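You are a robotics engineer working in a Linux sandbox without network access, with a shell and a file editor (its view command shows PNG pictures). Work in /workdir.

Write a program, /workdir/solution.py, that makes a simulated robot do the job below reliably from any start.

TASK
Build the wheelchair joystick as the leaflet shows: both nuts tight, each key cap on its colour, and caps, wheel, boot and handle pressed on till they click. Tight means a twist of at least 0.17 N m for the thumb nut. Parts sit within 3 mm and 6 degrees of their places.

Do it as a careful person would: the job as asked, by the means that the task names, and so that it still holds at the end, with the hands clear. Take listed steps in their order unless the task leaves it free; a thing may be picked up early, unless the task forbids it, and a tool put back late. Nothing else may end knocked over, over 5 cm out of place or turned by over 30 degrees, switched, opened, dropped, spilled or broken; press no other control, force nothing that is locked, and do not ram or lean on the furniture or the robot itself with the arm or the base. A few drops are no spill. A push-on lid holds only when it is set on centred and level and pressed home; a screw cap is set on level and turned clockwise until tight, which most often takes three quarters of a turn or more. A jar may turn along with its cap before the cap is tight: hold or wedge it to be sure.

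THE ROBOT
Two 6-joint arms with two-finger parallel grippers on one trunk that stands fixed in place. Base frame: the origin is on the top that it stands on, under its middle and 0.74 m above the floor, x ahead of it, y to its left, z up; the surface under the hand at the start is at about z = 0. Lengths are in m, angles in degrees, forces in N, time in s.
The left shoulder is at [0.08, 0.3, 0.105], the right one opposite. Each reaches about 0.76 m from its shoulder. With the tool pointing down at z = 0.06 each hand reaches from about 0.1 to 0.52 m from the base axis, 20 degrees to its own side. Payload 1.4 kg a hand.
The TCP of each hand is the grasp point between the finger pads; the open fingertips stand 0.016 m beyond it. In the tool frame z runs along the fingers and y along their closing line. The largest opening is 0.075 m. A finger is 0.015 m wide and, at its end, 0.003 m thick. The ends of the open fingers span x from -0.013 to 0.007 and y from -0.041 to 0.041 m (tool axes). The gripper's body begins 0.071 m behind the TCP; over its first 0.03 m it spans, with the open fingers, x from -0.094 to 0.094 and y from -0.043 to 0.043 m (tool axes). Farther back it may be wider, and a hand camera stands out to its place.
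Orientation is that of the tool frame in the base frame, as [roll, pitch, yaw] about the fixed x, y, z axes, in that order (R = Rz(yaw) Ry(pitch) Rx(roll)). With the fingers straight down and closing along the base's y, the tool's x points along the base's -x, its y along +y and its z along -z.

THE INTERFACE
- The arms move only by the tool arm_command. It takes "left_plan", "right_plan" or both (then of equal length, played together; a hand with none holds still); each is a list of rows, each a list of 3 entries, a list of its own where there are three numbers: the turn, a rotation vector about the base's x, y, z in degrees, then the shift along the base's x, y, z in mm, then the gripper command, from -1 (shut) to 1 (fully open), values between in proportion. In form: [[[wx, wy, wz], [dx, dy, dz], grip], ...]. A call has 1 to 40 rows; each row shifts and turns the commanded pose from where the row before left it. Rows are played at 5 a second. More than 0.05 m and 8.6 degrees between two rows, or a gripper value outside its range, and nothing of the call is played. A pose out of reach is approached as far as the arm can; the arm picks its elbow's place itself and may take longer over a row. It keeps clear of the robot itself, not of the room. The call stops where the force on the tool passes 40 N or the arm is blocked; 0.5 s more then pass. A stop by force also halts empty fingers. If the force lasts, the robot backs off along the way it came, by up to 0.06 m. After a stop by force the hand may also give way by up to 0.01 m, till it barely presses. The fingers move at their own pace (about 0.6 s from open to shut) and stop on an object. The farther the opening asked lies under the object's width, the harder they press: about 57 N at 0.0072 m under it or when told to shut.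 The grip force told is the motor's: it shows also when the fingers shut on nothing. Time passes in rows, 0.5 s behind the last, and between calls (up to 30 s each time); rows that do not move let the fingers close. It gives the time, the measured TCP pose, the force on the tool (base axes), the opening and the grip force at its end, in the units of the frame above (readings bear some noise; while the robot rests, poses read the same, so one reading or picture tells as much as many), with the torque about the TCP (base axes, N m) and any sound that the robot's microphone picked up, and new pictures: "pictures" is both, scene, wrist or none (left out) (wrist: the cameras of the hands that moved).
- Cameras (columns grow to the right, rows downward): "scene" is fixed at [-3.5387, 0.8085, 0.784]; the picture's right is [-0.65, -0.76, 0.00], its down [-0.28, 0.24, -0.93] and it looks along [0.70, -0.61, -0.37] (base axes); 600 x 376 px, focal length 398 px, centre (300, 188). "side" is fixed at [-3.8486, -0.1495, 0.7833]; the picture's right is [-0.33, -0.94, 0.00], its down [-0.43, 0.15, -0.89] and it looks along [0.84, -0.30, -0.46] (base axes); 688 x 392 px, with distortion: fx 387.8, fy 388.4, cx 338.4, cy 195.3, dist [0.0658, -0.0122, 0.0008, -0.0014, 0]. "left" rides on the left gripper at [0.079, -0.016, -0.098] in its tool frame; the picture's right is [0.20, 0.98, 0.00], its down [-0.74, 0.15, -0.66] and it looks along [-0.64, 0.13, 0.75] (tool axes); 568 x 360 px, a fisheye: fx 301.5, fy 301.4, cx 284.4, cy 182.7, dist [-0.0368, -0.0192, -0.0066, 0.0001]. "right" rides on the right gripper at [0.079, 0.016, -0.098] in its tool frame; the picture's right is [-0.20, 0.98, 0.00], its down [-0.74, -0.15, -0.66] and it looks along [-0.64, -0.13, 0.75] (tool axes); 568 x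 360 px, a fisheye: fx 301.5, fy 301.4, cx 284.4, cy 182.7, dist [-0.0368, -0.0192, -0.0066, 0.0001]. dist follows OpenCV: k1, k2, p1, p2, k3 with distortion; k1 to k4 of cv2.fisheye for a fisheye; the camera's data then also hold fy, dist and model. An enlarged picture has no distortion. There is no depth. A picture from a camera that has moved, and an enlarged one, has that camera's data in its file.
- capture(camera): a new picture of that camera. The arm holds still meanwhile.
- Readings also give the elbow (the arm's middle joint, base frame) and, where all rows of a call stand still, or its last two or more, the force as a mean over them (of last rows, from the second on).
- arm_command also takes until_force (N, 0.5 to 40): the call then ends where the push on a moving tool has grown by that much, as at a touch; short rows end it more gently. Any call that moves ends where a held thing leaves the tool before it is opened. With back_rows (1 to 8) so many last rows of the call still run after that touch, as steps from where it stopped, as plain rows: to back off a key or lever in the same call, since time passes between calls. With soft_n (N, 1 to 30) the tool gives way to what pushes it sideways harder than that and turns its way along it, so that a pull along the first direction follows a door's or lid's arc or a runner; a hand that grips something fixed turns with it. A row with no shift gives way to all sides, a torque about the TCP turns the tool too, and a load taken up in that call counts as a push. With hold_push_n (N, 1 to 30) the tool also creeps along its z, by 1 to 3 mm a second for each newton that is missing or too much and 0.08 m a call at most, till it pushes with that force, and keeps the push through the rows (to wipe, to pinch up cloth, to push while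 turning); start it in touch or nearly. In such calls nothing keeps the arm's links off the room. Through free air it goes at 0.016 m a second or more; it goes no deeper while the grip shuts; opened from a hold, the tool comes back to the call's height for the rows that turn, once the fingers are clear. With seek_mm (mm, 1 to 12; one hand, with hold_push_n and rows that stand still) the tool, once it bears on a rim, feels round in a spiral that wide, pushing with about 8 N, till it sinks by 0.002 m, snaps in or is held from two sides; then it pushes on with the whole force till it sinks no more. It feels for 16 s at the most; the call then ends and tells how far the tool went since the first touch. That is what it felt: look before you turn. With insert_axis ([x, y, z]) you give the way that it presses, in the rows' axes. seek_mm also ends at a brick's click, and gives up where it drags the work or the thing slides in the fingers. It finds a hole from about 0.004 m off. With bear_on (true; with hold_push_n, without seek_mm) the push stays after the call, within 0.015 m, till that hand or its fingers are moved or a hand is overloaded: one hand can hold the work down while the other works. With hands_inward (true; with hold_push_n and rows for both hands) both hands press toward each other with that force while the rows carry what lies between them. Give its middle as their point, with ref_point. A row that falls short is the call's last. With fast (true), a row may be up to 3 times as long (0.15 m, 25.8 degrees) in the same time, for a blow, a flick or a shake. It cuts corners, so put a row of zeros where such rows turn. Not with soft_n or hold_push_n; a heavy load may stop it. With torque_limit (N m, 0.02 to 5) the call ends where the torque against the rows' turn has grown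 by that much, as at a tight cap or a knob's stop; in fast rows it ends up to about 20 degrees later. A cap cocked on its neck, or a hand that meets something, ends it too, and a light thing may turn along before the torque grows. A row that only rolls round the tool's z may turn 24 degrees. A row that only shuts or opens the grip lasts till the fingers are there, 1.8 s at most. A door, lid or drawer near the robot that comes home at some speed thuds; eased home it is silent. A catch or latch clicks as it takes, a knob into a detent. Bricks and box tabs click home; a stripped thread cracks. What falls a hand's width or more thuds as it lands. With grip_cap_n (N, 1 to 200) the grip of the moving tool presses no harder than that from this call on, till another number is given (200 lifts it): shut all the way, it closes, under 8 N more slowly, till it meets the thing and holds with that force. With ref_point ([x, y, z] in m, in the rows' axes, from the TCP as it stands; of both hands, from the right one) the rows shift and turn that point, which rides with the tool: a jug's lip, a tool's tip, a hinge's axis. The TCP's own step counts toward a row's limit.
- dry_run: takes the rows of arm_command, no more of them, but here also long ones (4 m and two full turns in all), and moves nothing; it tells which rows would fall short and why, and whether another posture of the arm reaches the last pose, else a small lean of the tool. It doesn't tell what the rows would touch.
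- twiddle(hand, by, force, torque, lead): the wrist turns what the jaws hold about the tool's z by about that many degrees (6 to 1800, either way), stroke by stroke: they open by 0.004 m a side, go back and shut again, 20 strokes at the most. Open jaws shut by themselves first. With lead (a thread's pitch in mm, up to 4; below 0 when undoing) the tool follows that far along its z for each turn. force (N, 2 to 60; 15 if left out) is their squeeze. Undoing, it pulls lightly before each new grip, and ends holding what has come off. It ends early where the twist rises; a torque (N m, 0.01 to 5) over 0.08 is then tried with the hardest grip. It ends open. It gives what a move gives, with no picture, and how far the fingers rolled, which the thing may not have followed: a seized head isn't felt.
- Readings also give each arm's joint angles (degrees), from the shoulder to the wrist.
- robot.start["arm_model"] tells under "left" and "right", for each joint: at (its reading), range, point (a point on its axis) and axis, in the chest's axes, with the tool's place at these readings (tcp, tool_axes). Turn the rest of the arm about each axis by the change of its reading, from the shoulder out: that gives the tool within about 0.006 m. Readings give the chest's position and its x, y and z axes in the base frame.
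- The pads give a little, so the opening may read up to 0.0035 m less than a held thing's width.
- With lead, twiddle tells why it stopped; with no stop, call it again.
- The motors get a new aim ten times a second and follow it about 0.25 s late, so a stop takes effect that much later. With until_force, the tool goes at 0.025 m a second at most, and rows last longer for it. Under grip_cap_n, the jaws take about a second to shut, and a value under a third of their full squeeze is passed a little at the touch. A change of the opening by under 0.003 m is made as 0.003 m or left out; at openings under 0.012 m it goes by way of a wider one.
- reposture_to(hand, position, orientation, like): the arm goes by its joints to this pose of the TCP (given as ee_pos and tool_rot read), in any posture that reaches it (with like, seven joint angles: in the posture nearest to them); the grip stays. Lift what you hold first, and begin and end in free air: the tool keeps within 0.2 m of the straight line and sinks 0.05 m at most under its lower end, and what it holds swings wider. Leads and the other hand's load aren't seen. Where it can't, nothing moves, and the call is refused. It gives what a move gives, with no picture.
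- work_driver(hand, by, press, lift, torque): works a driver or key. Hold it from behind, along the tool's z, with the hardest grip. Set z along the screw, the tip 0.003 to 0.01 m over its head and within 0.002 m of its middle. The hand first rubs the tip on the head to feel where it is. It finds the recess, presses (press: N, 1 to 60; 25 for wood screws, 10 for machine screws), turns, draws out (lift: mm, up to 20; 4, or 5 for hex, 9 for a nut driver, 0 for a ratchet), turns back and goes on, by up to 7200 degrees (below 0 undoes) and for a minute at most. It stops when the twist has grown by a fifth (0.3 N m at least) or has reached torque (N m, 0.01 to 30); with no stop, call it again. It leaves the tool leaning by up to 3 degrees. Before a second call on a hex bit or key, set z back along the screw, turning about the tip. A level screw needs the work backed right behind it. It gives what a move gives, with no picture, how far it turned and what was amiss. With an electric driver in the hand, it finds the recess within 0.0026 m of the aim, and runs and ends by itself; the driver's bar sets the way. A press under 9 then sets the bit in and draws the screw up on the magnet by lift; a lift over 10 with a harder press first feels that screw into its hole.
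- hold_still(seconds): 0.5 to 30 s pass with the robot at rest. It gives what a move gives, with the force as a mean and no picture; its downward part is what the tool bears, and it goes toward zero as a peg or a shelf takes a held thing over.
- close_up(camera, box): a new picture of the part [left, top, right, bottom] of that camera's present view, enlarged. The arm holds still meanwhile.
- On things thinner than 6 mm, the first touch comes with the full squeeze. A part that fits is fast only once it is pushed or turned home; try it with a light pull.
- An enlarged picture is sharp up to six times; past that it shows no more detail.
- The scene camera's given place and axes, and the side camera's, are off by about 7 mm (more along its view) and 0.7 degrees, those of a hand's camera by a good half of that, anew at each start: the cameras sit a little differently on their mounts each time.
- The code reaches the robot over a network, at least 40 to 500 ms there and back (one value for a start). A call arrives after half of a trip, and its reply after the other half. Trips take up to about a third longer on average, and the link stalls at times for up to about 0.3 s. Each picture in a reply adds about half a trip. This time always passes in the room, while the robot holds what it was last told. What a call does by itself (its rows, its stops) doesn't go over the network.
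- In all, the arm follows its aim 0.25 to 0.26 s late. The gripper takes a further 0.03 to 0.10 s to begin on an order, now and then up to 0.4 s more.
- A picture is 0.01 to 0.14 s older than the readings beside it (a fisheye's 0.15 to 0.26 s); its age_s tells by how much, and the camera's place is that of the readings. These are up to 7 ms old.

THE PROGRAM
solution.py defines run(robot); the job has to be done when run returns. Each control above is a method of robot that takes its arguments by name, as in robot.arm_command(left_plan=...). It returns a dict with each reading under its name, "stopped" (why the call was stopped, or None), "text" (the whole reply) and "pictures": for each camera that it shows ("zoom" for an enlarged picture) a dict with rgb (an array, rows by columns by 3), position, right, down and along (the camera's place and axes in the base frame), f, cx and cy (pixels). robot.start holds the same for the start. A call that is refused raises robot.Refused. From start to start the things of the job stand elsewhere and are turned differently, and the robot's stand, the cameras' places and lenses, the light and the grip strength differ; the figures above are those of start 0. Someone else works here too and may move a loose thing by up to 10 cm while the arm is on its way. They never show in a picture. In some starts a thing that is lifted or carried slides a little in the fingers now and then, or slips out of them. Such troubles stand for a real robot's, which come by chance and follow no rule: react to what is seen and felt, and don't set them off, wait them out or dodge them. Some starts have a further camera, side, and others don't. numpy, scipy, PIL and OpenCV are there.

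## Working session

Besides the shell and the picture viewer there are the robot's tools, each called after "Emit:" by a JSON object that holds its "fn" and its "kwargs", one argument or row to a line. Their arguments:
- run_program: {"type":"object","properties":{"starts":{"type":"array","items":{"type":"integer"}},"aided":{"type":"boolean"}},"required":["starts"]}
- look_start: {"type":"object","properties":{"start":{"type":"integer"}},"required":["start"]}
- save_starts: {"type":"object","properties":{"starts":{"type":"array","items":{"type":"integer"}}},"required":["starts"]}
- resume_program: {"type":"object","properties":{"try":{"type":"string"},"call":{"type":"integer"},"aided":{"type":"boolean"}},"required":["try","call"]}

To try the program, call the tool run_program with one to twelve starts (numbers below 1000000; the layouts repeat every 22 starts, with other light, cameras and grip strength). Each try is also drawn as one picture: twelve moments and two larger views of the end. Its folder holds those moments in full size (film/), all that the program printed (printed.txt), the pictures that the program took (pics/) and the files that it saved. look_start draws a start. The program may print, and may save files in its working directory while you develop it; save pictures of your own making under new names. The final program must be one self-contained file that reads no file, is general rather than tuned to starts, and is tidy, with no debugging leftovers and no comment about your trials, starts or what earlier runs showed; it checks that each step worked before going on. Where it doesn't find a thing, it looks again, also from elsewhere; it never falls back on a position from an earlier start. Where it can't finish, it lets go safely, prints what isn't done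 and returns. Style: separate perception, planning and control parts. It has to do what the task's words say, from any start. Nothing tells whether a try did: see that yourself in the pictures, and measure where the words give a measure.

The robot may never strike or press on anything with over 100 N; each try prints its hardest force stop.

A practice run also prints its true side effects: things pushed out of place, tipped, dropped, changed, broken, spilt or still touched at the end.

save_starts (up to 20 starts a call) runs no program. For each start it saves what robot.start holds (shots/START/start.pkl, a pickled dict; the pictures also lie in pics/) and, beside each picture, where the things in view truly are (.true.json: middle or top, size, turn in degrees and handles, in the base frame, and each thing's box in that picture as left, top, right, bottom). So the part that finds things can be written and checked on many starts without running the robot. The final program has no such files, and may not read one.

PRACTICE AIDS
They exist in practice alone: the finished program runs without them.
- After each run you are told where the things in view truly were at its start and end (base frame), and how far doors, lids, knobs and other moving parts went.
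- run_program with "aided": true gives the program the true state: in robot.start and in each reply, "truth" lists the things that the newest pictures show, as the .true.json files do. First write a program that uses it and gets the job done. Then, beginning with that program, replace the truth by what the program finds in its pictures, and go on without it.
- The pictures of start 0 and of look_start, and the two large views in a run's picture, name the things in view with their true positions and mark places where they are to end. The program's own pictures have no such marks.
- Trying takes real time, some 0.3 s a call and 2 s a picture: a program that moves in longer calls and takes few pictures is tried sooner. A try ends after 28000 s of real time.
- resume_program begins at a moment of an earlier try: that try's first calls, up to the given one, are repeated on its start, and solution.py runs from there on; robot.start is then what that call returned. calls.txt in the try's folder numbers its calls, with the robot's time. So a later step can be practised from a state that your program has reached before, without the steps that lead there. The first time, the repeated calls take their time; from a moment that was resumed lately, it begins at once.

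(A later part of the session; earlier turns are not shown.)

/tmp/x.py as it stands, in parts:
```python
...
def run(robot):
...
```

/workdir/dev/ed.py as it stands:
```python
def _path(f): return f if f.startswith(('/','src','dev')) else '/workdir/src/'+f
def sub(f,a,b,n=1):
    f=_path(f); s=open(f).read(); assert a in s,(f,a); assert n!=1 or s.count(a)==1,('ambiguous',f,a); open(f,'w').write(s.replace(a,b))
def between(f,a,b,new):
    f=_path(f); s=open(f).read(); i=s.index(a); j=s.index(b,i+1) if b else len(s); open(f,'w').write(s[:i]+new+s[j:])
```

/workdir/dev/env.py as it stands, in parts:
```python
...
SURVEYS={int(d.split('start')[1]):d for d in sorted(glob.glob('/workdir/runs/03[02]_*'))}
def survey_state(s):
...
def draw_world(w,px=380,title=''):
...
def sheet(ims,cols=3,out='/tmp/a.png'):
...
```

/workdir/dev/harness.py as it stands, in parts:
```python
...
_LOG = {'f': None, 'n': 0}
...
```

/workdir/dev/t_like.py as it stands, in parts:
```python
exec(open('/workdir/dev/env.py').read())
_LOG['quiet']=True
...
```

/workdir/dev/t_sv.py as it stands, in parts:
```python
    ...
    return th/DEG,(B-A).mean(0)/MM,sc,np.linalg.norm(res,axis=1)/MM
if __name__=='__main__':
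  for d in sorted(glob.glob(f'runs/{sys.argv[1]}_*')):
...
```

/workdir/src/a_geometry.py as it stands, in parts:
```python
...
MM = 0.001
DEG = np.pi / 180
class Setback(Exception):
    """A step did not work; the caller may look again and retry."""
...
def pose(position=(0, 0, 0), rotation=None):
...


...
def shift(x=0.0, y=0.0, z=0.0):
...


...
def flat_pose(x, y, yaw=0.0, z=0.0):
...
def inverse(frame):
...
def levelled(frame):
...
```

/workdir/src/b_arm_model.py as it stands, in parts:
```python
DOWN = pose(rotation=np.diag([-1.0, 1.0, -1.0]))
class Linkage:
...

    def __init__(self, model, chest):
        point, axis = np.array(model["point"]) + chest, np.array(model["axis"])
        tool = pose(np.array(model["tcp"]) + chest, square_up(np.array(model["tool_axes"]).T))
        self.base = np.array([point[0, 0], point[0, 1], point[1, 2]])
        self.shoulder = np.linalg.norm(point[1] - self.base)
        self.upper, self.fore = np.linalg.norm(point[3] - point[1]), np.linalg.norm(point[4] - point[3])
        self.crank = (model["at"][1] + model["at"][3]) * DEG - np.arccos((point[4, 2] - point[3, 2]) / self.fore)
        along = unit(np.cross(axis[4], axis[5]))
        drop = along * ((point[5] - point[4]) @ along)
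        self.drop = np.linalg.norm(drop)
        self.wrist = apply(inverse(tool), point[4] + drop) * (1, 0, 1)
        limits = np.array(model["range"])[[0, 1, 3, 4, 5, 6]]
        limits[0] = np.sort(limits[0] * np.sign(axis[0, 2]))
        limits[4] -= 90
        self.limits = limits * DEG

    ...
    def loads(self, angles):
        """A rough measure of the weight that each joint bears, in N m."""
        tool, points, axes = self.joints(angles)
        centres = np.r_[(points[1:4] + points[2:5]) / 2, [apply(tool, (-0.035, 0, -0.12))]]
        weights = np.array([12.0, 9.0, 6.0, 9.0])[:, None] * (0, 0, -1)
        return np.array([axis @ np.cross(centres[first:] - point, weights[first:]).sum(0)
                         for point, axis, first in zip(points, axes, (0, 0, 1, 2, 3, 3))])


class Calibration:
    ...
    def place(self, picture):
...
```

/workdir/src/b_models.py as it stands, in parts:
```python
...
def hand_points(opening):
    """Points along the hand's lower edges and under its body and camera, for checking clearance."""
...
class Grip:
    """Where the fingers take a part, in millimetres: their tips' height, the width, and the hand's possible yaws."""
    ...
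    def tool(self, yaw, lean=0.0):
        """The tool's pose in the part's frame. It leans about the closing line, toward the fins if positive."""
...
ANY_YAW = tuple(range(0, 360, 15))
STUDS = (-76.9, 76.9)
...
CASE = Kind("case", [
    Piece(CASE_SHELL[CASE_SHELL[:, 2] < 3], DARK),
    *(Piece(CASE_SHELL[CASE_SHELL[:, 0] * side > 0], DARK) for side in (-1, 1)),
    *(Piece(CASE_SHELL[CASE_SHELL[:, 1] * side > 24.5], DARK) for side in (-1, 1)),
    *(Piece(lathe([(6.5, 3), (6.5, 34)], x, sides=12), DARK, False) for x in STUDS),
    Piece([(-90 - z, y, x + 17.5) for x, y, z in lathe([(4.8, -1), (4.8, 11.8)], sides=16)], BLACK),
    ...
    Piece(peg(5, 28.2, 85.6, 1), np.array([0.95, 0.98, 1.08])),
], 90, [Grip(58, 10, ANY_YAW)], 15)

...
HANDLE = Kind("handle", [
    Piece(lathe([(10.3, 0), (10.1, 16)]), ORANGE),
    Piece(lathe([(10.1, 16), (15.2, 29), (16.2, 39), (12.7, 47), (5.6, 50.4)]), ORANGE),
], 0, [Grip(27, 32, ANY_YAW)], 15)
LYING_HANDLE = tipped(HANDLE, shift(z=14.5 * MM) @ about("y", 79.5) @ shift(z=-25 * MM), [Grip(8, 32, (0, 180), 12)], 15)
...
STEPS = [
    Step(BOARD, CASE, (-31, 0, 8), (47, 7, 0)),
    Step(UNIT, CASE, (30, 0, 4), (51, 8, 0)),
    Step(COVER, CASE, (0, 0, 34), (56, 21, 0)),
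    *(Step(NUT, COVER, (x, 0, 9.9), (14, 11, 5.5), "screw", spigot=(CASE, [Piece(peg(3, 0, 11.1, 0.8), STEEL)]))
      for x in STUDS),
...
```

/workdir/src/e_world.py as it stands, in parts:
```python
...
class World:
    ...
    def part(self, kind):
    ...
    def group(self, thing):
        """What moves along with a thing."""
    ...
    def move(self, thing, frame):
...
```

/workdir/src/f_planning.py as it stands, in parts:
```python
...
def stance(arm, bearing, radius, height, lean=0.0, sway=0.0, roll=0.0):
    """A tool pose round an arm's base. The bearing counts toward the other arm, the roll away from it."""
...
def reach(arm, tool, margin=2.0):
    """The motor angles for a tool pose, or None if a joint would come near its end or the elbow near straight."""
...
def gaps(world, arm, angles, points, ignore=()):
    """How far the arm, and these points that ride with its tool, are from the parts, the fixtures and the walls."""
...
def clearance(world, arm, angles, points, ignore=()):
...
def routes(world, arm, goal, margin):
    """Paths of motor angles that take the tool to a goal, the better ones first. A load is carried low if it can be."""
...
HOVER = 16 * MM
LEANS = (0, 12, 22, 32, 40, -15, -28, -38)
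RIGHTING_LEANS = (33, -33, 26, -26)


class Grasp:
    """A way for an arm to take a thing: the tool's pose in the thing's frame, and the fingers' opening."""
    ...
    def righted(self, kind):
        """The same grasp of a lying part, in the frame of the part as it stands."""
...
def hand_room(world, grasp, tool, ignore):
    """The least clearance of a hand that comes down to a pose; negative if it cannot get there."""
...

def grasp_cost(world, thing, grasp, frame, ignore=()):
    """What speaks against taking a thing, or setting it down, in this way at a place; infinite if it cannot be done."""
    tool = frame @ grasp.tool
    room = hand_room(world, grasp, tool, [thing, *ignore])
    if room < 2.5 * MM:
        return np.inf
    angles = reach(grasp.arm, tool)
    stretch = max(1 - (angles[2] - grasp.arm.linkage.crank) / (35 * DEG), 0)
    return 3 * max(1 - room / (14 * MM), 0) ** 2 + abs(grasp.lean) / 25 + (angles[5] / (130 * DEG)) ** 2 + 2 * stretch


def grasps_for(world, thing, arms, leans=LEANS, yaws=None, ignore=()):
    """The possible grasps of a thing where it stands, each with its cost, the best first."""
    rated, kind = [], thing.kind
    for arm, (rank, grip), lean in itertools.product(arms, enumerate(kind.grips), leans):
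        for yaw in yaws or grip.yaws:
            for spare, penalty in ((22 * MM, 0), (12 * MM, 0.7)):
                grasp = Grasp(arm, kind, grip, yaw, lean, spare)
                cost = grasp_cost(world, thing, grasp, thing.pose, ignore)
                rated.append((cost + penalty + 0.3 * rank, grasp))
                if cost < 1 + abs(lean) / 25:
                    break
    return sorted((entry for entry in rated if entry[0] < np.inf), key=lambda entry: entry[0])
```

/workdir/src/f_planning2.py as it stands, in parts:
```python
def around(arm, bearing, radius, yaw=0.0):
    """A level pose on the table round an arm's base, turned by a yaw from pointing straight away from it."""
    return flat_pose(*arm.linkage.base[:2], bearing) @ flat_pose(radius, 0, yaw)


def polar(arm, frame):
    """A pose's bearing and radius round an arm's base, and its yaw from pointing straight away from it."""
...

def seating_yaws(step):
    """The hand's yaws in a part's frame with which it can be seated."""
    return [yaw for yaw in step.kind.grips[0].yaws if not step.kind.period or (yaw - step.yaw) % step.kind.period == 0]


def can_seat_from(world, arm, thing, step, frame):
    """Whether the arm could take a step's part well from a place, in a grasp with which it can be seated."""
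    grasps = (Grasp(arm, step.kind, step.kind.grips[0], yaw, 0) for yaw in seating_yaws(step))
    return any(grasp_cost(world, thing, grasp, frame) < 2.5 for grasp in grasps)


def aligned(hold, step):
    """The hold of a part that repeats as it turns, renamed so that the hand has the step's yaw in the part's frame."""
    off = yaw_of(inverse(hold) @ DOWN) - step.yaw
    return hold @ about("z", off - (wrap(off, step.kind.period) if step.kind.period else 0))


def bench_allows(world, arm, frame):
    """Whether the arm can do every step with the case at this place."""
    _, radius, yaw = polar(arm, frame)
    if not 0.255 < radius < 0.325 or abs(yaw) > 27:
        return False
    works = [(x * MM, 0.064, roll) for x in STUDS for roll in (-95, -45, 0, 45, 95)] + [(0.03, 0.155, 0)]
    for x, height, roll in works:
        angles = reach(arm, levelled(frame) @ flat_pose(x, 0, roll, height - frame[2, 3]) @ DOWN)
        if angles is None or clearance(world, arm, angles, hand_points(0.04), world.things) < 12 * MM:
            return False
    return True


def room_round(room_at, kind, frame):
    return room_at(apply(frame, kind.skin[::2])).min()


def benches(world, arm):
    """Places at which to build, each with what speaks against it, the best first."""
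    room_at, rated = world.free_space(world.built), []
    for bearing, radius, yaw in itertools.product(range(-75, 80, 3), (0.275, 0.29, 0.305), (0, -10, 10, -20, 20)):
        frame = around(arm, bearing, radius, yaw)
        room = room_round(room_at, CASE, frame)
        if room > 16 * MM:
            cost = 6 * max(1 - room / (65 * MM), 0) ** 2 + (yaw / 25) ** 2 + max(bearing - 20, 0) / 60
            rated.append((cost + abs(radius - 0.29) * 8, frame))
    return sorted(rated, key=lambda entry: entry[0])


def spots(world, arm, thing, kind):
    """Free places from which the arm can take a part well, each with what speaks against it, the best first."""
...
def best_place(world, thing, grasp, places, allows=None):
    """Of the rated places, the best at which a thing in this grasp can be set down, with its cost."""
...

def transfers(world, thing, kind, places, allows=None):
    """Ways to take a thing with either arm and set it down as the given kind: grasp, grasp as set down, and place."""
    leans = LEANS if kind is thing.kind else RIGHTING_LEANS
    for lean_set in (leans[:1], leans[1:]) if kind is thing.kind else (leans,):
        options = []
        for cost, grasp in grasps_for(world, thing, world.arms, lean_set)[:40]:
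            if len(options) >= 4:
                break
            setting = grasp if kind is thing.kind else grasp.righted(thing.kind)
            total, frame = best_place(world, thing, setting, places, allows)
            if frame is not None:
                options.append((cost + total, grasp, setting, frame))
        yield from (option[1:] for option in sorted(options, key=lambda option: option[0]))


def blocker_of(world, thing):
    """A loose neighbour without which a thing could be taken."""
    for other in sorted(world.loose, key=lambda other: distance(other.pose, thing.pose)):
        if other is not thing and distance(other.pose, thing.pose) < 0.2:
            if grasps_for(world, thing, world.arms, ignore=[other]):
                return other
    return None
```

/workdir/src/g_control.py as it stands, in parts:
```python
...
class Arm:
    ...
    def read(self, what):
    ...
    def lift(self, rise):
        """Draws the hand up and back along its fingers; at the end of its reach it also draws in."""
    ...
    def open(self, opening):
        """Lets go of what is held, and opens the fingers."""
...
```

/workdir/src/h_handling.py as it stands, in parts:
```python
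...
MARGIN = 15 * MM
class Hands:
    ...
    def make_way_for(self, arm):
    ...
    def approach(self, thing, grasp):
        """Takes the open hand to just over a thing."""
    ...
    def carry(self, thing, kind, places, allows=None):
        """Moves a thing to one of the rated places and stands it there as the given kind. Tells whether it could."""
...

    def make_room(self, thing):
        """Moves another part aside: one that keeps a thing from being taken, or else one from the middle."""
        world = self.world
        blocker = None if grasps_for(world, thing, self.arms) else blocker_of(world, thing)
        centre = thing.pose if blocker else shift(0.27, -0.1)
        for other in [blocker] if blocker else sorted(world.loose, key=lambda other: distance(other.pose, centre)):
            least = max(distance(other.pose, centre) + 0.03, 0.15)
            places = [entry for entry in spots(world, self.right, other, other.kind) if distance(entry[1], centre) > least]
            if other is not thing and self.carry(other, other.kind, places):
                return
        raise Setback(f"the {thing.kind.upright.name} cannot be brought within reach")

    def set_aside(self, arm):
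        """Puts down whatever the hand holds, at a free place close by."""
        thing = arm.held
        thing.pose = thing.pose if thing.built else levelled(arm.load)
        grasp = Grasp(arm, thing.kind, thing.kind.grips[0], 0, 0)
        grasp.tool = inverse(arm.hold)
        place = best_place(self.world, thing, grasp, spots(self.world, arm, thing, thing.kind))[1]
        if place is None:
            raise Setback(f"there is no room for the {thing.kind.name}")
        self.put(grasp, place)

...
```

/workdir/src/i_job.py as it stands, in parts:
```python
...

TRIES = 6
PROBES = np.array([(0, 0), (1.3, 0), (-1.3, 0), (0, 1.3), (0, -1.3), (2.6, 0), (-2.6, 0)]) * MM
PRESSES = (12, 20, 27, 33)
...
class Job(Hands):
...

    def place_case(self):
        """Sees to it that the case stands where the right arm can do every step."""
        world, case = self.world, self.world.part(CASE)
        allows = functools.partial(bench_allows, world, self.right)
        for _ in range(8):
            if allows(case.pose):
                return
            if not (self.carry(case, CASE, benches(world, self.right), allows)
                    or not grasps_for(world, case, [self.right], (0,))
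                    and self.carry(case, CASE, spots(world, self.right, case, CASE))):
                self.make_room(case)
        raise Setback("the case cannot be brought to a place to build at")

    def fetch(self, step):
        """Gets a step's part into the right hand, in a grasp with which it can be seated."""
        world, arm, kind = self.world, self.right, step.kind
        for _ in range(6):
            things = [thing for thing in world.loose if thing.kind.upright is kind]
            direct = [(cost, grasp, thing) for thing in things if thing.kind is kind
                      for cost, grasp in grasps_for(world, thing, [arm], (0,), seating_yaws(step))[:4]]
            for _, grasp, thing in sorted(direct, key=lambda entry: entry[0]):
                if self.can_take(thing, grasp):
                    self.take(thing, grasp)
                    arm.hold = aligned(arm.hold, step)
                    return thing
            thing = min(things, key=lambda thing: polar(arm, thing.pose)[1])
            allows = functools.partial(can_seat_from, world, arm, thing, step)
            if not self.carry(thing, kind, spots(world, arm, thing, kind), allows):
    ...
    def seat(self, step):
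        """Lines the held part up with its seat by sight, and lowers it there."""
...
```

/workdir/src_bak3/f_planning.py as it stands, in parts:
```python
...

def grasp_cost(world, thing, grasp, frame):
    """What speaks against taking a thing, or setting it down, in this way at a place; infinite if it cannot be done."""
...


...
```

```bash
cd /workdir; cp -r src src_bak7; cat > /tmp/e.py <<'EOF'
exec(open('/workdir/dev/ed.py').read())
P='src/f_planning2.py'
between(P,'def can_seat_from(','def aligned(','')
between(P,'def bench_allows(','def room_round(','''def bench_allows(world, arm, frame):
    """Whether the arm can do every step with the case at this place."""
    bearing, radius, yaw = polar(arm, frame)
    if not 0.255 < radius < 0.325 or abs(yaw) > 27 or bearing > BENCH_BEARINGS[-1] + 3:
        return False
    works = [(x * MM, 0.064, roll) for x in STUDS for roll in (-80, -40, 0, 40, 80)] + [(0.03, 0.155, 0)]
    for x, height, roll in works:
        angles = reach(arm, levelled(frame) @ flat_pose(x, 0, roll, height - frame[2, 3]) @ DOWN)
        if angles is None or clearance(world, arm, angles, hand_points(0.04), world.things) < 12 * MM:
            return False
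    return True


''')
sub(P,'def around(arm','BENCH_BEARINGS = range(-75, 40, 3)\n\n\ndef around(arm')
sub(P,'itertools.product(range(-75, 80, 3), (0.275','itertools.product(BENCH_BEARINGS, (0.275')
between(P,'def transfers(',None,'''def transfers(world, thing, kind, places, allows=None):
    """Ways to take a thing with either arm and set it down as the given kind: grasp, grasp as set down, and place."""
    for ways in (UPRIGHT, LEANING) if kind is thing.kind else (RIGHTING,):
        options = []
        for cost, grasp in grasps_for(world, thing, world.arms, ways)[:40]:
            if len(options) >= 4:
                break
            setting = grasp if kind is thing.kind else grasp.righted(thing.kind)
            total, frame = best_place(world, thing, setting, places, allows)
            if frame is not None:
                options.append((cost + total, grasp, setting, frame))
        yield from (option[1:] for option in sorted(options, key=lambda option: option[0]))


def offers(world, thing, grasps, frame):
    """Whether one of these grasps would work well with the thing at a place."""
    return any(grasp_cost(world, thing, grasp, frame) < 2.5 for grasp in grasps)


def stations(world, thing, ways):
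    """Where a thing may be moved so that the right hand can take it in one of these ways, directly or by stages.

    Each station is a kind to stand it as, rated places and a test of them; each lies a stage farther from the goal.
    """
    right, kind = world.arms[0], thing.kind
    wanted = [(right, kind.upright, ways)] + [(right, kind, RIGHTING)] * (kind is not kind.upright)
    for stage, (arm, standing, how) in enumerate(wanted + [(arm, kind, UPRIGHT) for arm in world.arms]):
        grasps = [Grasp(arm, standing, grip, yaw, lean) for grip in standing.grips for yaw, lean in how
                  if yaw in grip.yaws]
        allows = functools.partial(offers, world, thing, grasps)
        if stage and allows(thing.pose):
            return
        yield standing, spots(world, arm, thing, standing), allows
''')
between(P,'def seating_yaws(','def aligned(','''def seating_ways(kind, yaw):
    """The ways to take a part from which it can be seated with the hand at a yaw in its frame."""
    return [way for way in UPRIGHT if not kind.period or (way[0] - yaw) % kind.period == 0]


''')
P='src/f_planning.py'
sub(P,'''LEANS = (0, 12, 22, 32, 40, -15, -28, -38)
RIGHTING_LEANS = (33, -33, 26, -26)
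''','''UPRIGHT = [(yaw, 0) for yaw in ANY_YAW]
LEANING = [(yaw, lean) for lean in (12, 22, 32, 40, -15, -28, -38) for yaw in ANY_YAW]
RIGHTING = [(180, 33), (0, -33), (180, 26), (0, -26)]
''')
between(P,'def grasps_for(',None,'''def grasps_for(world, thing, arms, ways):
    """The possible grasps of a thing where it stands, from (yaw, lean) pairs, each with its cost, the best first."""
    rated, kind = [], thing.kind
    for arm, (rank, grip), (yaw, lean) in itertools.product(arms, enumerate(kind.grips), ways):
        for spare, penalty in ((22 * MM, 0), (12 * MM, 0.7)) if yaw in grip.yaws else ():
            grasp = Grasp(arm, kind, grip, yaw, lean, spare)
            cost = grasp_cost(world, thing, grasp, thing.pose)
            rated.append((cost + penalty + 0.3 * rank, grasp))
            if cost < 1 + abs(lean) / 25:
                break
    return sorted((entry for entry in rated if entry[0] < np.inf), key=lambda entry: entry[0])


''')
sub(P,'def grasp_cost(world, thing, grasp, frame, ignore=()):','def grasp_cost(world, thing, grasp, frame):')
sub(P,'hand_room(world, grasp, tool, [thing, *ignore])','hand_room(world, grasp, tool, world.group(thing))')
J='src/i_job.py'
between(J,'    def place_case(','    def do(','''    def place_case(self):
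        """Sees to it that the case stands where the right arm can do every step."""
        world, case = self.world, self.world.part(CASE)
        allows = functools.partial(bench_allows, world, self.right)
        for _ in range(MOVES):
            if allows(case.pose):
                return
            if not self.carry(case, CASE, benches(world, self.right), allows):
                self.advance(case, seating_ways(CASE, 0))
        raise Setback("the case cannot be brought to a place to build at")

    def fetch(self, step):
        """Gets a step's part into the right hand, in a grasp with which it can be seated."""
        world, arm, kind, ways = self.world, self.right, step.kind, seating_ways(step.kind, step.yaw)
        for _ in range(MOVES):
            things = [thing for thing in world.loose if thing.kind.upright is kind]
            direct = [(cost, grasp, thing) for thing in things if thing.kind is kind
                      for cost, grasp in grasps_for(world, thing, [arm], ways)[:4]]
            for _, grasp, thing in sorted(direct, key=lambda entry: entry[0]):
                if self.can_take(thing, grasp):
                    self.take(thing, grasp)
                    arm.hold = aligned(arm.hold, step)
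                    return thing
            self.advance(min(things, key=lambda thing: polar(arm, thing.pose)[1]), ways)
        raise Setback(f"the {kind.name} cannot be brought within reach")

''')
sub(J,'TRIES = 6\n','TRIES, MOVES = 6, 8\n')
H='src/h_handling.py'
between(H,'    def make_room(','    def set_aside(','''    def advance(self, thing, ways):
        """Makes one move toward the right hand's being able to take a thing in one of these ways."""
        if not any(self.carry(thing, *station) for station in stations(self.world, thing, ways)):
            raise Setback(f"the {thing.kind.upright.name} cannot be brought within reach")

''')
EOF
python3 /tmp/e.py
cat > dev/sim.py <<'EOF'
exec(open('/workdir/dev/env.py').read())
_LOG['quiet']=True
class Sim(Job):
    def set(s,arm,tool): arm.aim=arm.linkage.tool(reach(arm,tool,0.0))
    def travel(s,arm,goal,margin=MARGIN):
        path=next(iter(routes(s.world,arm,goal,margin)),None)
        if path is None: raise Setback('no way '+arm.name)
        arm.aim=arm.linkage.tool(path[-1]); arm.parked=False
    def can_take(s,thing,grasp):
        s.make_way_for(grasp.arm); return True
    def take(s,thing,grasp):
        a=grasp.arm; s.approach(thing,grasp); s.set(a,levelled(thing.pose)@grasp.tool); a.held,a.hold,a.opening=thing,inverse(grasp.tool),0; a.lift(0.028)
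        s.out.append(f"{thing.kind.name.split()[0 if 'cap' in thing.kind.name else -1]}:{a.name[0]}{grasp.lean}"+(f"!{c:.1f}" if (c:=grasp_cost(s.world,thing,grasp,thing.pose))>3 else ''))
    def put(s,grasp,place):
        a=grasp.arm; s.travel(a,shift(z=0.025)@place@inverse(a.hold)); s.set(a,place@inverse(a.hold)); t=a.held; a.held=None; s.world.move(t,place); a.opening=grasp.opening; a.lift(grasp.rise)
        b,r,y=polar(s.right,place); s.out[-1]+=f">({b:.0f},{r:.2f})"
    def do(s,step):
        t=s.fetch(step); a=s.right; seat=s.world.part(step.host).pose@step.seat
        s.travel(a,seat@shift(0,-step.aside,step.clear+0.006)@inverse(a.hold))
        for h in (step.clear+0.005,0):
            if reach(a,seat@shift(z=h)@inverse(a.hold),0.0) is None: raise Setback('seat unreachable')
        s.set(a,seat@inverse(a.hold)); t.pose,t.built,a.held=seat,True,None; a.opening=step.kind.grips[0].width+0.01; a.lift(step.kind.high[2]-step.kind.grips[0].tips[2]+0.014)
        if s.out[-1].endswith(':r0'): s.out.pop()
class SimArm(Arm):
    told=property(lambda s:s.aim); width=property(lambda s:s.opening if not s.held else s.held.kind.grips[0].width)
    def follow(s,path,pace=1,rest=3): s.aim=s.linkage.tool(path[-1]); s.parked=False
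def simulate(job,name):
    job.__class__=Sim; job.out=[]; t0=time.time()
    for a in job.arms: a.__class__=SimArm
    try:
        for step in STEPS: job.place_case(); job.do(step)
        res='ok'
    except Setback as e: res='FAIL '+str(e)
    b,r,y=polar(job.right,job.world.part(CASE).pose)
    print(name,res,f'{time.time()-t0:.0f}s bench({b:.0f},{r:.2f},{y:.0f})',' '.join(job.out),flush=True)
    return res
if __name__=='__main__':
    for s in map(int,sys.argv[1:]): simulate(survey_state(s),s)
EOF
(python3 dev/sim.py 0 1 2 3 4 5 6 7 8 9 > /tmp/s1.txt 2>&1 & python3 dev/sim.py 10 11 12 13 14 15 16 17 18 19 > /tmp/s2.txt 2>&1; wait); cat /tmp/s1.txt /tmp/s2.txt
```

```text
Still running in the background as job /tmp/bash_jobs.1000/41b89b50987e (pid 7477).
```

```bash
cat /tmp/s1.txt /tmp/s2.txt
```

```text
0 ok 28s bench(-51,0.29,0) case:r0>(-51,0.29) nut:r-38>(12,0.30) handle:r0>(32,0.30) handle:l33>(48,0.30)
1 FAIL the handle cannot be brought within reach 26s bench(12,0.28,0) case:r0>(12,0.28) board:l40>(76,0.30) cover:l0>(76,0.32)
2 FAIL the handle cannot be brought within reach 42s bench(-51,0.30,10) case:r0>(-51,0.30) board:r-15>(-20,0.32) unit:l0>(80,0.36) handle:r12>(0,0.30)
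3 FAIL the case cannot be brought to a place to build at 302s bench(-40,0.30,0) case:r0>(-48,0.30) case:r0>(-40,0.30) case:r0>(-40,0.30) case:r0>(-40,0.30) case:r0>(-40,0.30) case:r0>(-40,0.30) case:r0>(-40,0.30) case:r0>(-40,0.30)
4 ok 11s bench(-33,0.29,-10) case:r0>(-33,0.29) handle:r-33>(-60,0.30)
5 FAIL the thumb nut cannot be brought within reach 25s bench(27,0.28,0) case:r0>(27,0.28) board:r0>(-16,0.30) unit:r40>(-16,0.30) cover:l0>(52,0.28)
6 ok 22s bench(-48,0.29,10) case:r0>(-48,0.29) board:r0>(52,0.28) handle:r0>(20,0.30) handle:r-33>(20,0.30)
10 FAIL the case cannot be brought to a place to build at 335s bench(-16,0.30,0) case:r0>(-16,0.30) case:r0>(-16,0.30) case:r0>(-16,0.30) case:r0>(-16,0.30) case:r0>(-16,0.30) case:r0>(-16,0.30) case:r0>(-16,0.30) case:r0>(-16,0.30)
11 ok 33s bench(-48,0.29,0) case:r0>(-48,0.29) board:r-15>(72,0.32) handle:r-28>(16,0.30) handle:r-26>(16,0.30)
12 FAIL the stick unit cannot be brought within reach 13s bench(-3,0.29,0) case:r0>(-3,0.29) board:l0>(52,0.32)
13 ok 15s bench(-27,0.29,0) case:r0>(-27,0.29) cover:l0>(64,0.34) handle:r-33>(28,0.30)
14 FAIL the handle cannot be brought within reach 21s bench(-30,0.28,10) case:r0>(-30,0.28) board:l0>(60,0.30) unit:l0>(60,0.30) cover:l0>(60,0.32)
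15 FAIL the handle cannot be brought within reach 34s bench(-27,0.29,10) case:r0>(-27,0.29) board:l0>(60,0.32) cover:l0>(72,0.34) wheel:r-28>(76,0.30) boot:l0>(60,0.30)
16 FAIL the handle cannot be brought within reach 17s bench(-18,0.29,-10) case:r0>(-18,0.29) board:l0>(68,0.36)
17 ok 19s bench(-24,0.28,-20) case:r0>(-24,0.28) board:r0>(-56,0.30) yellow:r32>(-4,0.30) handle:r26>(-48,0.30)
```

```bash
cd /workdir; kill -- -$(cat /tmp/bash_jobs.1000/41b89b50987e/pid); cat /tmp/s1.txt /tmp/s2.txt | tail -n +8 | cut -c1-200 | grep -E "^(7|8|9|18|19) "; cat > /tmp/t.py <<'EOF'
exec(open('/workdir/dev/sim.py').read().split("if __name__")[0])
import cProfile,pstats
for s in (3,10):
    job=survey_state(s); w=job.world; c=w.part(CASE); B=benches(w,job.right)
    print(s,len(B),[(round(x,1),np.round(polar(job.right,f),2).tolist(),bench_allows(w,job.right,f)) for x,f in B[:6]])
    print([(round(x,1),g.arm.name,g.yaw,g.lean,g.tool[0,3].round(3)) for x,g in grasps_for(w,c,w.arms,UPRIGHT)])
    f=B[0][1]
    for x, height, roll in [(x * MM, 0.064, roll) for x in STUDS for roll in (-80, -40, 0, 40, 80)] + [(0.03, 0.155, 0)]:
        a=reach(job.right, levelled(f) @ flat_pose(x, 0, roll, height) @ DOWN)
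        print('   ',x,height,roll,None if a is None else np.array(gaps(w,job.right,a,hand_points(0.04),w.things))/MM)
cProfile.run("simulate(survey_state(0),0)",'/tmp/prof'); pstats.Stats('/tmp/prof').sort_stats('cumtime').print_stats(22)
EOF
timeout 300 python3 /tmp/t.py | cut -c1-330
```

```text
3 138 [(np.float32(0.1), [-36.0, 0.3, 0.0], False), (np.float32(0.2), [-33.0, 0.3, 0.0], False), (np.float32(0.2), [-33.0, 0.29, 0.0], False), (np.float32(0.2), [-36.0, 0.29, 0.0], False), (np.float32(0.2), [-39.0, 0.3, 0.0], False), (np.float32(0.3), [-39.0, 0.3, -10.0], False)]
[(np.float64(0.1), 'right', 180, 0, np.float64(0.0)), (np.float64(0.4), 'right', 180, 0, np.float64(-0.025)), (np.float64(0.7), 'right', 180, 0, np.float64(0.025)), (np.float64(1.0), 'right', 180, 0, np.float64(-0.045)), (np.float64(1.4), 'right', 180, 0, np.float64(0.045)), (np.float64(1.6), 'right', 0, 0, np.float64(0.0)), (np
    -0.07690000000000001 0.064 -80 [ 50.    50.   226.81]
    -0.07690000000000001 0.064 -40 [ 50.    50.   226.39]
    -0.07690000000000001 0.064 0 [ 50.    50.   247.86]
    -0.07690000000000001 0.064 40 [ 50.    50.   282.11]
    -0.07690000000000001 0.064 80 [ 50.    50.   258.25]
    0.07690000000000001 0.064 -80 [ 50.    50.   137.51]
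    0.07690000000000001 0.064 -40 [ 50.    50.   135.84]
    0.07690000000000001 0.064 0 [ 50.    50.   154.92]
    0.07690000000000001 0.064 40 [ 50.    50.   178.75]
    0.07690000000000001 0.064 80 [ 50.    50.   166.24]
    0.03 0.155 0 None
10 125 [(0.0, [-21.0, 0.29, 0.0], False), (0.0, [-18.0, 0.29, 0.0], False), (0.0, [-15.0, 0.29, 0.0], False), (0.1, [-21.0, 0.28, 0.0], False), (0.1, [-18.0, 0.27, 0.0], False), (0.1, [-15.0, 0.28, 0.0], False)]
[(np.float64(0.0), 'right', 0, 0, np.float64(0.0)), (np.float64(0.3), 'right', 0, 0, np.float64(-0.025)), (np.float64(0.6), 'right', 0, 0, np.float64(0.025)), (np.float64(1.2), 'right', 0, 0, np.float64(0.045)), (np.float64(1.9), 'right', 0, 0, np.float64(-0.045))]
    -0.07690000000000001 0.064 -80 [ 50.    50.   341.23]
    -0.07690000000000001 0.064 -40 [ 50.    50.   349.36]
    -0.07690000000000001 0.064 0 [ 50.    50.   361.48]
    -0.07690000000000001 0.064 40 [ 50.    50.   373.88]
    -0.07690000000000001 0.064 80 [ 50.    50.   355.75]
    0.07690000000000001 0.064 -80 [ 50.   50.  237.4]
    0.07690000000000001 0.064 -40 [ 50.    50.   226.65]
    0.07690000000000001 0.064 0 [ 50.    50.   232.89]
    0.07690000000000001 0.064 40 [ 50.  50. 231.]
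    0.07690000000000001 0.064 80 [ 50.    50.   249.22]
    0.03 0.155 0 None
0 ok 32s bench(-51,0.29,0) case:r0>(-51,0.29) nut:r-38>(12,0.30) handle:r0>(32,0.30) handle:l33>(48,0.30)
Thu Dec 24 18:38:48 2026    /tmp/prof

         16534870 function calls (16533709 primitive calls) in 32.309 seconds

   Ordered by: cumulative time
   List reduced from 301 to 22 due to restriction <22>

   ncalls  tottime  percall  cumtime  percall filename:lineno(function)
        1    0.000    0.000   32.311   32.311 {built-in method builtins.exec}
        1    0.000    0.000   32.311   32.311 <string>:1(<module>)
        1    0.000    0.000   32.303   32.303 <string>:27(simulate)
       11    0.001    0.000   29.885    2.717 <string>:17(do)
       11    0.001    0.000   22.106    2.010 /workdir/src/i_job.py:43(fetch)
    17175    0.101    0.000   15.091    0.001 /workdir/src/b_arm_model.py:82(error)
    17175    1.158    0.000   14.990    0.001 /workdir/src/b_arm_model.py:53(loads)
        3    0.004    0.001   14.850    4.950 /workdir/src/h_handling.py:242(advance)
 1759/598    0.003    0.000   14.847    0.025 {built-in method builtins.any}
        7    0.001    0.000   14.845    2.121 /workdir/src/h_handling.py:244(<genexpr>)
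     3324    0.128    0.000   14.765    0.004 /workdir/src/f_planning.py:48(gaps)
       87    0.000    0.000   12.575    0.145 {built-in method builtins.next}
       32    0.000    0.000   12.385    0.387 <string>:5(travel)
       64    0.024    0.000   12.373    0.193 /workdir/src/f_planning.py:105(routes)
        5    0.000    0.000   12.175    2.435 /workdir/src/h_handling.py:222(carry)
     1519    0.013    0.000   10.950    0.007 /workdir/src/f_planning.py:172(grasp_cost)
     1519    0.044    0.000   10.645    0.007 /workdir/src/f_planning.py:158(hand_room)
        9    0.000    0.000    9.634    1.070 /workdir/src/f_planning2.py:88(transfers)
    25950    1.675    0.000    9.196    0.000 /workdir/src/b_arm_model.py:23(joints)
    10354    0.152    0.000    8.985    0.001 /workdir/src/f_planning.py:17(reach)
    10354    0.069    0.000    8.731    0.001 /workdir/src/b_arm_model.py:88(motor_angles)
       19    0.013    0.001    8.142    0.429 /workdir/src/f_planning.py:183(grasps_for)
```

```bash
cd /workdir; cat > /tmp/e.py <<'EOF'
exec(open('/workdir/dev/ed.py').read())
A='src/b_arm_model.py'
sub(A,'''        weights = np.array([12.0, 9.0, 6.0, 9.0])[:, None] * (0, 0, -1)
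        return np.array([axis @ np.cross(centres[first:] - point, weights[first:]).sum(0)
                         for point, axis, first in zip(points, axes, (0, 0, 1, 2, 3, 3))])
''','''        moments = self.BORNE @ centres - self.BORNE.sum(1, keepdims=True) * points
        return axes[:, 1] * moments[:, 0] - axes[:, 0] * moments[:, 1]
''')
sub(A,'''    def __init__(self, model, chest):''','''    BORNE = np.array([12.0, 9.0, 6.0, 9.0]) * (np.arange(4) >= np.c_[[0, 0, 1, 2, 3, 3]])

    def __init__(self, model, chest):''')
sub('src/b_models.py','[Grip(27, 32, ANY_YAW)]','[Grip(20, 32, ANY_YAW)]')
sub('src/f_planning2.py','[(0.03, 0.155, 0)]','[(0.03, 0.136, 0)]')
EOF
cat > /tmp/t.py <<'EOF'
exec(open('/workdir/dev/env.py').read())
job=survey_state(0); a=np.array([0.3,0.4,1.5,1.0,0.3,0.7]); print(job.right.linkage.loads(a))
EOF
python3 /tmp/t.py; python3 /tmp/e.py; python3 /tmp/t.py
cat > /tmp/t.py <<'EOF'
exec(open('/workdir/dev/sim.py').read().split("if __name__")[0])
for s in sorted(SURVEYS):
    a=survey_state(s).right
    print(s,[max([z for z in range(100,200,2) if reach(a,stance(a,0,r,z*MM),m) is not None],default=0) for m in (0,2) for r in (0.26,0.29,0.32,0.35)],(a.calibration.values[:6]/DEG).round(1))
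EOF
python3 /tmp/t.py
```

```text
[ 0.    8.23  5.14  0.24 -0.17 -0.03]
[ 0.    8.23  5.14  0.24 -0.17 -0.03]
0 [186, 178, 168, 154, 176, 170, 160, 146] [-1.7  0.4 -0.5  2.8  1.7  1.4]
1 [184, 176, 166, 152, 176, 168, 158, 144] [-0.3  0.6 -0.2  2.3 -2.1 -1.2]
2 [192, 186, 176, 160, 184, 178, 168, 152] [-1.7  0.7 -0.7  5.1  1.2 -0.2]
3 [174, 168, 158, 144, 166, 160, 150, 136] [ 0.7  0.4 -1.1 -0.   1.1  0.4]
4 [188, 180, 170, 154, 178, 172, 162, 148] [-1.2  0.7 -0.8  3.6 -1.2  1.4]
5 [184, 176, 166, 152, 176, 168, 158, 144] [-0.8  0.3 -0.4  2.4 -1.4 -1.2]
6 [180, 174, 164, 150, 172, 166, 156, 142] [-0.8  0.5 -0.6  1.2  3.  -0.4]
7 [164, 158, 148, 134, 156, 150, 140, 126] [-1.2  0.9 -0.3 -2.5  4.7  2.1]
8 [170, 164, 154, 140, 162, 156, 146, 132] [ 2.5  0.7 -0.9 -1.5 -0.4  3.3]
9 [180, 174, 164, 150, 172, 166, 156, 142] [-0.2  0.5 -0.9  1.  -0.4 -0.4]
10 [164, 158, 150, 136, 156, 150, 140, 128] [ 1.6  0.1 -0.1 -2.9  0.9  0.6]
11 [184, 176, 166, 152, 174, 168, 158, 144] [-1.   0.3 -0.2  2.2  2.   0.2]
12 [188, 182, 172, 156, 180, 174, 164, 150] [-0.6  0.5 -0.2  3.6 -3.5 -0.7]
13 [178, 172, 162, 148, 170, 164, 154, 140] [ 1.1  0.3 -0.9  0.8  0.3 -1.3]
14 [192, 184, 174, 158, 184, 176, 166, 152] [-0.5  0.9 -0.8  4.8 -2.  -2.7]
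15 [182, 176, 166, 150, 174, 168, 158, 144] [-0.3  0.2 -0.2  1.8  1.3  0.4]
16 [184, 178, 168, 152, 176, 170, 160, 144] [ 0.3  0.4 -0.4  2.3 -1.4 -1.5]
17 [184, 178, 168, 154, 176, 170, 160, 146] [-1.1  0.4 -0.5  2.5  1.7  2.5]
18 [168, 162, 152, 138, 160, 154, 144, 130] [-0.9  0.4 -0.6 -2.3 -0.4 -3.7]
19 [166, 162, 152, 138, 158, 152, 144, 130] [-0.5  0.1 -0.5 -2.4  1.1 -3.4]
```

```bash
cd /workdir; cat > /tmp/e.py <<'EOF'
exec(open('/workdir/dev/ed.py').read())
sub('src/b_models.py','[Grip(58, 10, ANY_YAW)]','[Grip(52, 10, ANY_YAW)]')
P='src/f_planning2.py'
sub(P,'height - frame[2, 3]) @ DOWN)','height - frame[2, 3]) @ DOWN, 1.0)')
sub(P,'[(0.03, 0.136, 0)]','[(0.03, 0.132, 0)]')
sub(P,'(0.275, 0.29, 0.305)','(0.265, 0.277, 0.29, 0.305)')
EOF
python3 /tmp/e.py
cat > /tmp/t.py <<'EOF'
exec(open('/workdir/dev/sim.py').read().split("if __name__")[0])
ims=[]
for s in (1,2,14,15,16,5,12):
    job=survey_state(s); r=simulate(job,s); w=job.world; ims.append(draw_world(w,400,str(s)))
    if r=='ok': continue
    t=min([t for t in w.loose if t.kind.upright.name in r],key=lambda t:polar(job.right,t.pose)[1])
    print('   at',np.round(polar(job.right,t.pose),2),[a.parked for a in job.arms])
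    for ways in (UPRIGHT,LEANING)+((RIGHTING,) if 'handle' in r else ()):
        print('   ',[(round(float(c),1),g.arm.name[0],g.yaw,g.lean) for c,g in grasps_for(w,t,w.arms,ways)][:8])
    if 'handle' in r:
        for c,g in grasps_for(w,t,w.arms,RIGHTING):
            pl=spots(w,job.right,t,HANDLE); st=g.righted(t.kind)
            ok=[(c0,f) for c0,f in pl if reach(g.arm,f@st.tool,5.0) is not None]
            print('      places',len(pl),len(ok),[round(hand_room(w,st,f@st.tool,[t])/MM,1) for c0,f in ok[:30]])
sheet(ims,3)
EOF
timeout 550 python3 /tmp/t.py
```

```text
1 FAIL the handle cannot be brought within reach 18s bench(12,0.28,0) case:r0>(12,0.28) board:l40>(76,0.30) cover:l0>(76,0.32)
   at [ 39.14   0.42 -39.5 ] [False, True]
    [(0.1, 'r', 0, 0)]
    [(0.6, 'r', 0, 12), (0.6, 'l', 0, 12), (1.0, 'r', 0, 22), (1.0, 'l', 0, 22), (1.4, 'r', 0, 32), (1.4, 'l', 0, 32), (1.7, 'r', 0, 40), (1.7, 'l', 0, 40)]
    []
2 FAIL the handle cannot be brought within reach 27s bench(-51,0.30,10) case:r0>(-51,0.30) board:r-15>(-20,0.32) unit:l0>(80,0.36) handle:r12>(0,0.30)
   at [0.  0.3 0. ] [False, True]
    [(0.0, 'r', 0, 0)]
    [(0.5, 'r', 0, 12), (0.6, 'r', 0, -15), (0.9, 'r', 0, 22), (1.3, 'r', 0, 32), (1.6, 'r', 0, 40)]
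    []
14 FAIL the handle cannot be brought within reach 18s bench(-30,0.28,10) case:r0>(-30,0.28) board:l0>(60,0.30) unit:l0>(60,0.30) cover:l0>(60,0.32)
   at [-7.47  0.25  3.39] [False, True]
    [(0.0, 'r', 0, 0)]
    [(0.5, 'r', 0, 12), (0.6, 'r', 0, -15), (0.9, 'r', 0, 22), (1.3, 'r', 0, 32), (1.6, 'r', 0, 40)]
    []
15 FAIL the handle cannot be brought within reach 28s bench(-27,0.29,10) case:r0>(-27,0.29) board:l0>(60,0.32) cover:l0>(72,0.34) wheel:r-28>(76,0.30) boot:l0>(60,0.30)
   at [17.17  0.34 -4.5 ] [False, True]
    [(0.0, 'r', 0, 0)]
    [(0.5, 'r', 0, 12), (0.9, 'r', 0, 22), (1.3, 'r', 0, 32), (1.6, 'r', 0, 40)]
    []
16 FAIL the handle cannot be brought within reach 15s bench(-18,0.30,-10) case:r0>(-18,0.30) board:l0>(68,0.36)
   at [43.46  0.11 75.85] [False, True]
    [(0.7, 'r', 0, 0)]
    [(0.7, 'r', 0, -15), (2.4, 'r', 0, 12), (3.1, 'r', 0, 12)]
    []
5 FAIL the thumb nut cannot be brought within reach 21s bench(27,0.27,0) case:r0>(27,0.27) board:r0>(-16,0.30) unit:r40>(-16,0.30) cover:l0>(52,0.28)
   at [-11.94   0.08  24.89] [False, True]
    []
    []
12 FAIL the stick unit cannot be brought within reach 11s bench(-3,0.29,0) case:r0>(-3,0.29) board:l0>(52,0.32)
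   at [  81.2     0.61 -113.19] [False, True]
    []
    []
```

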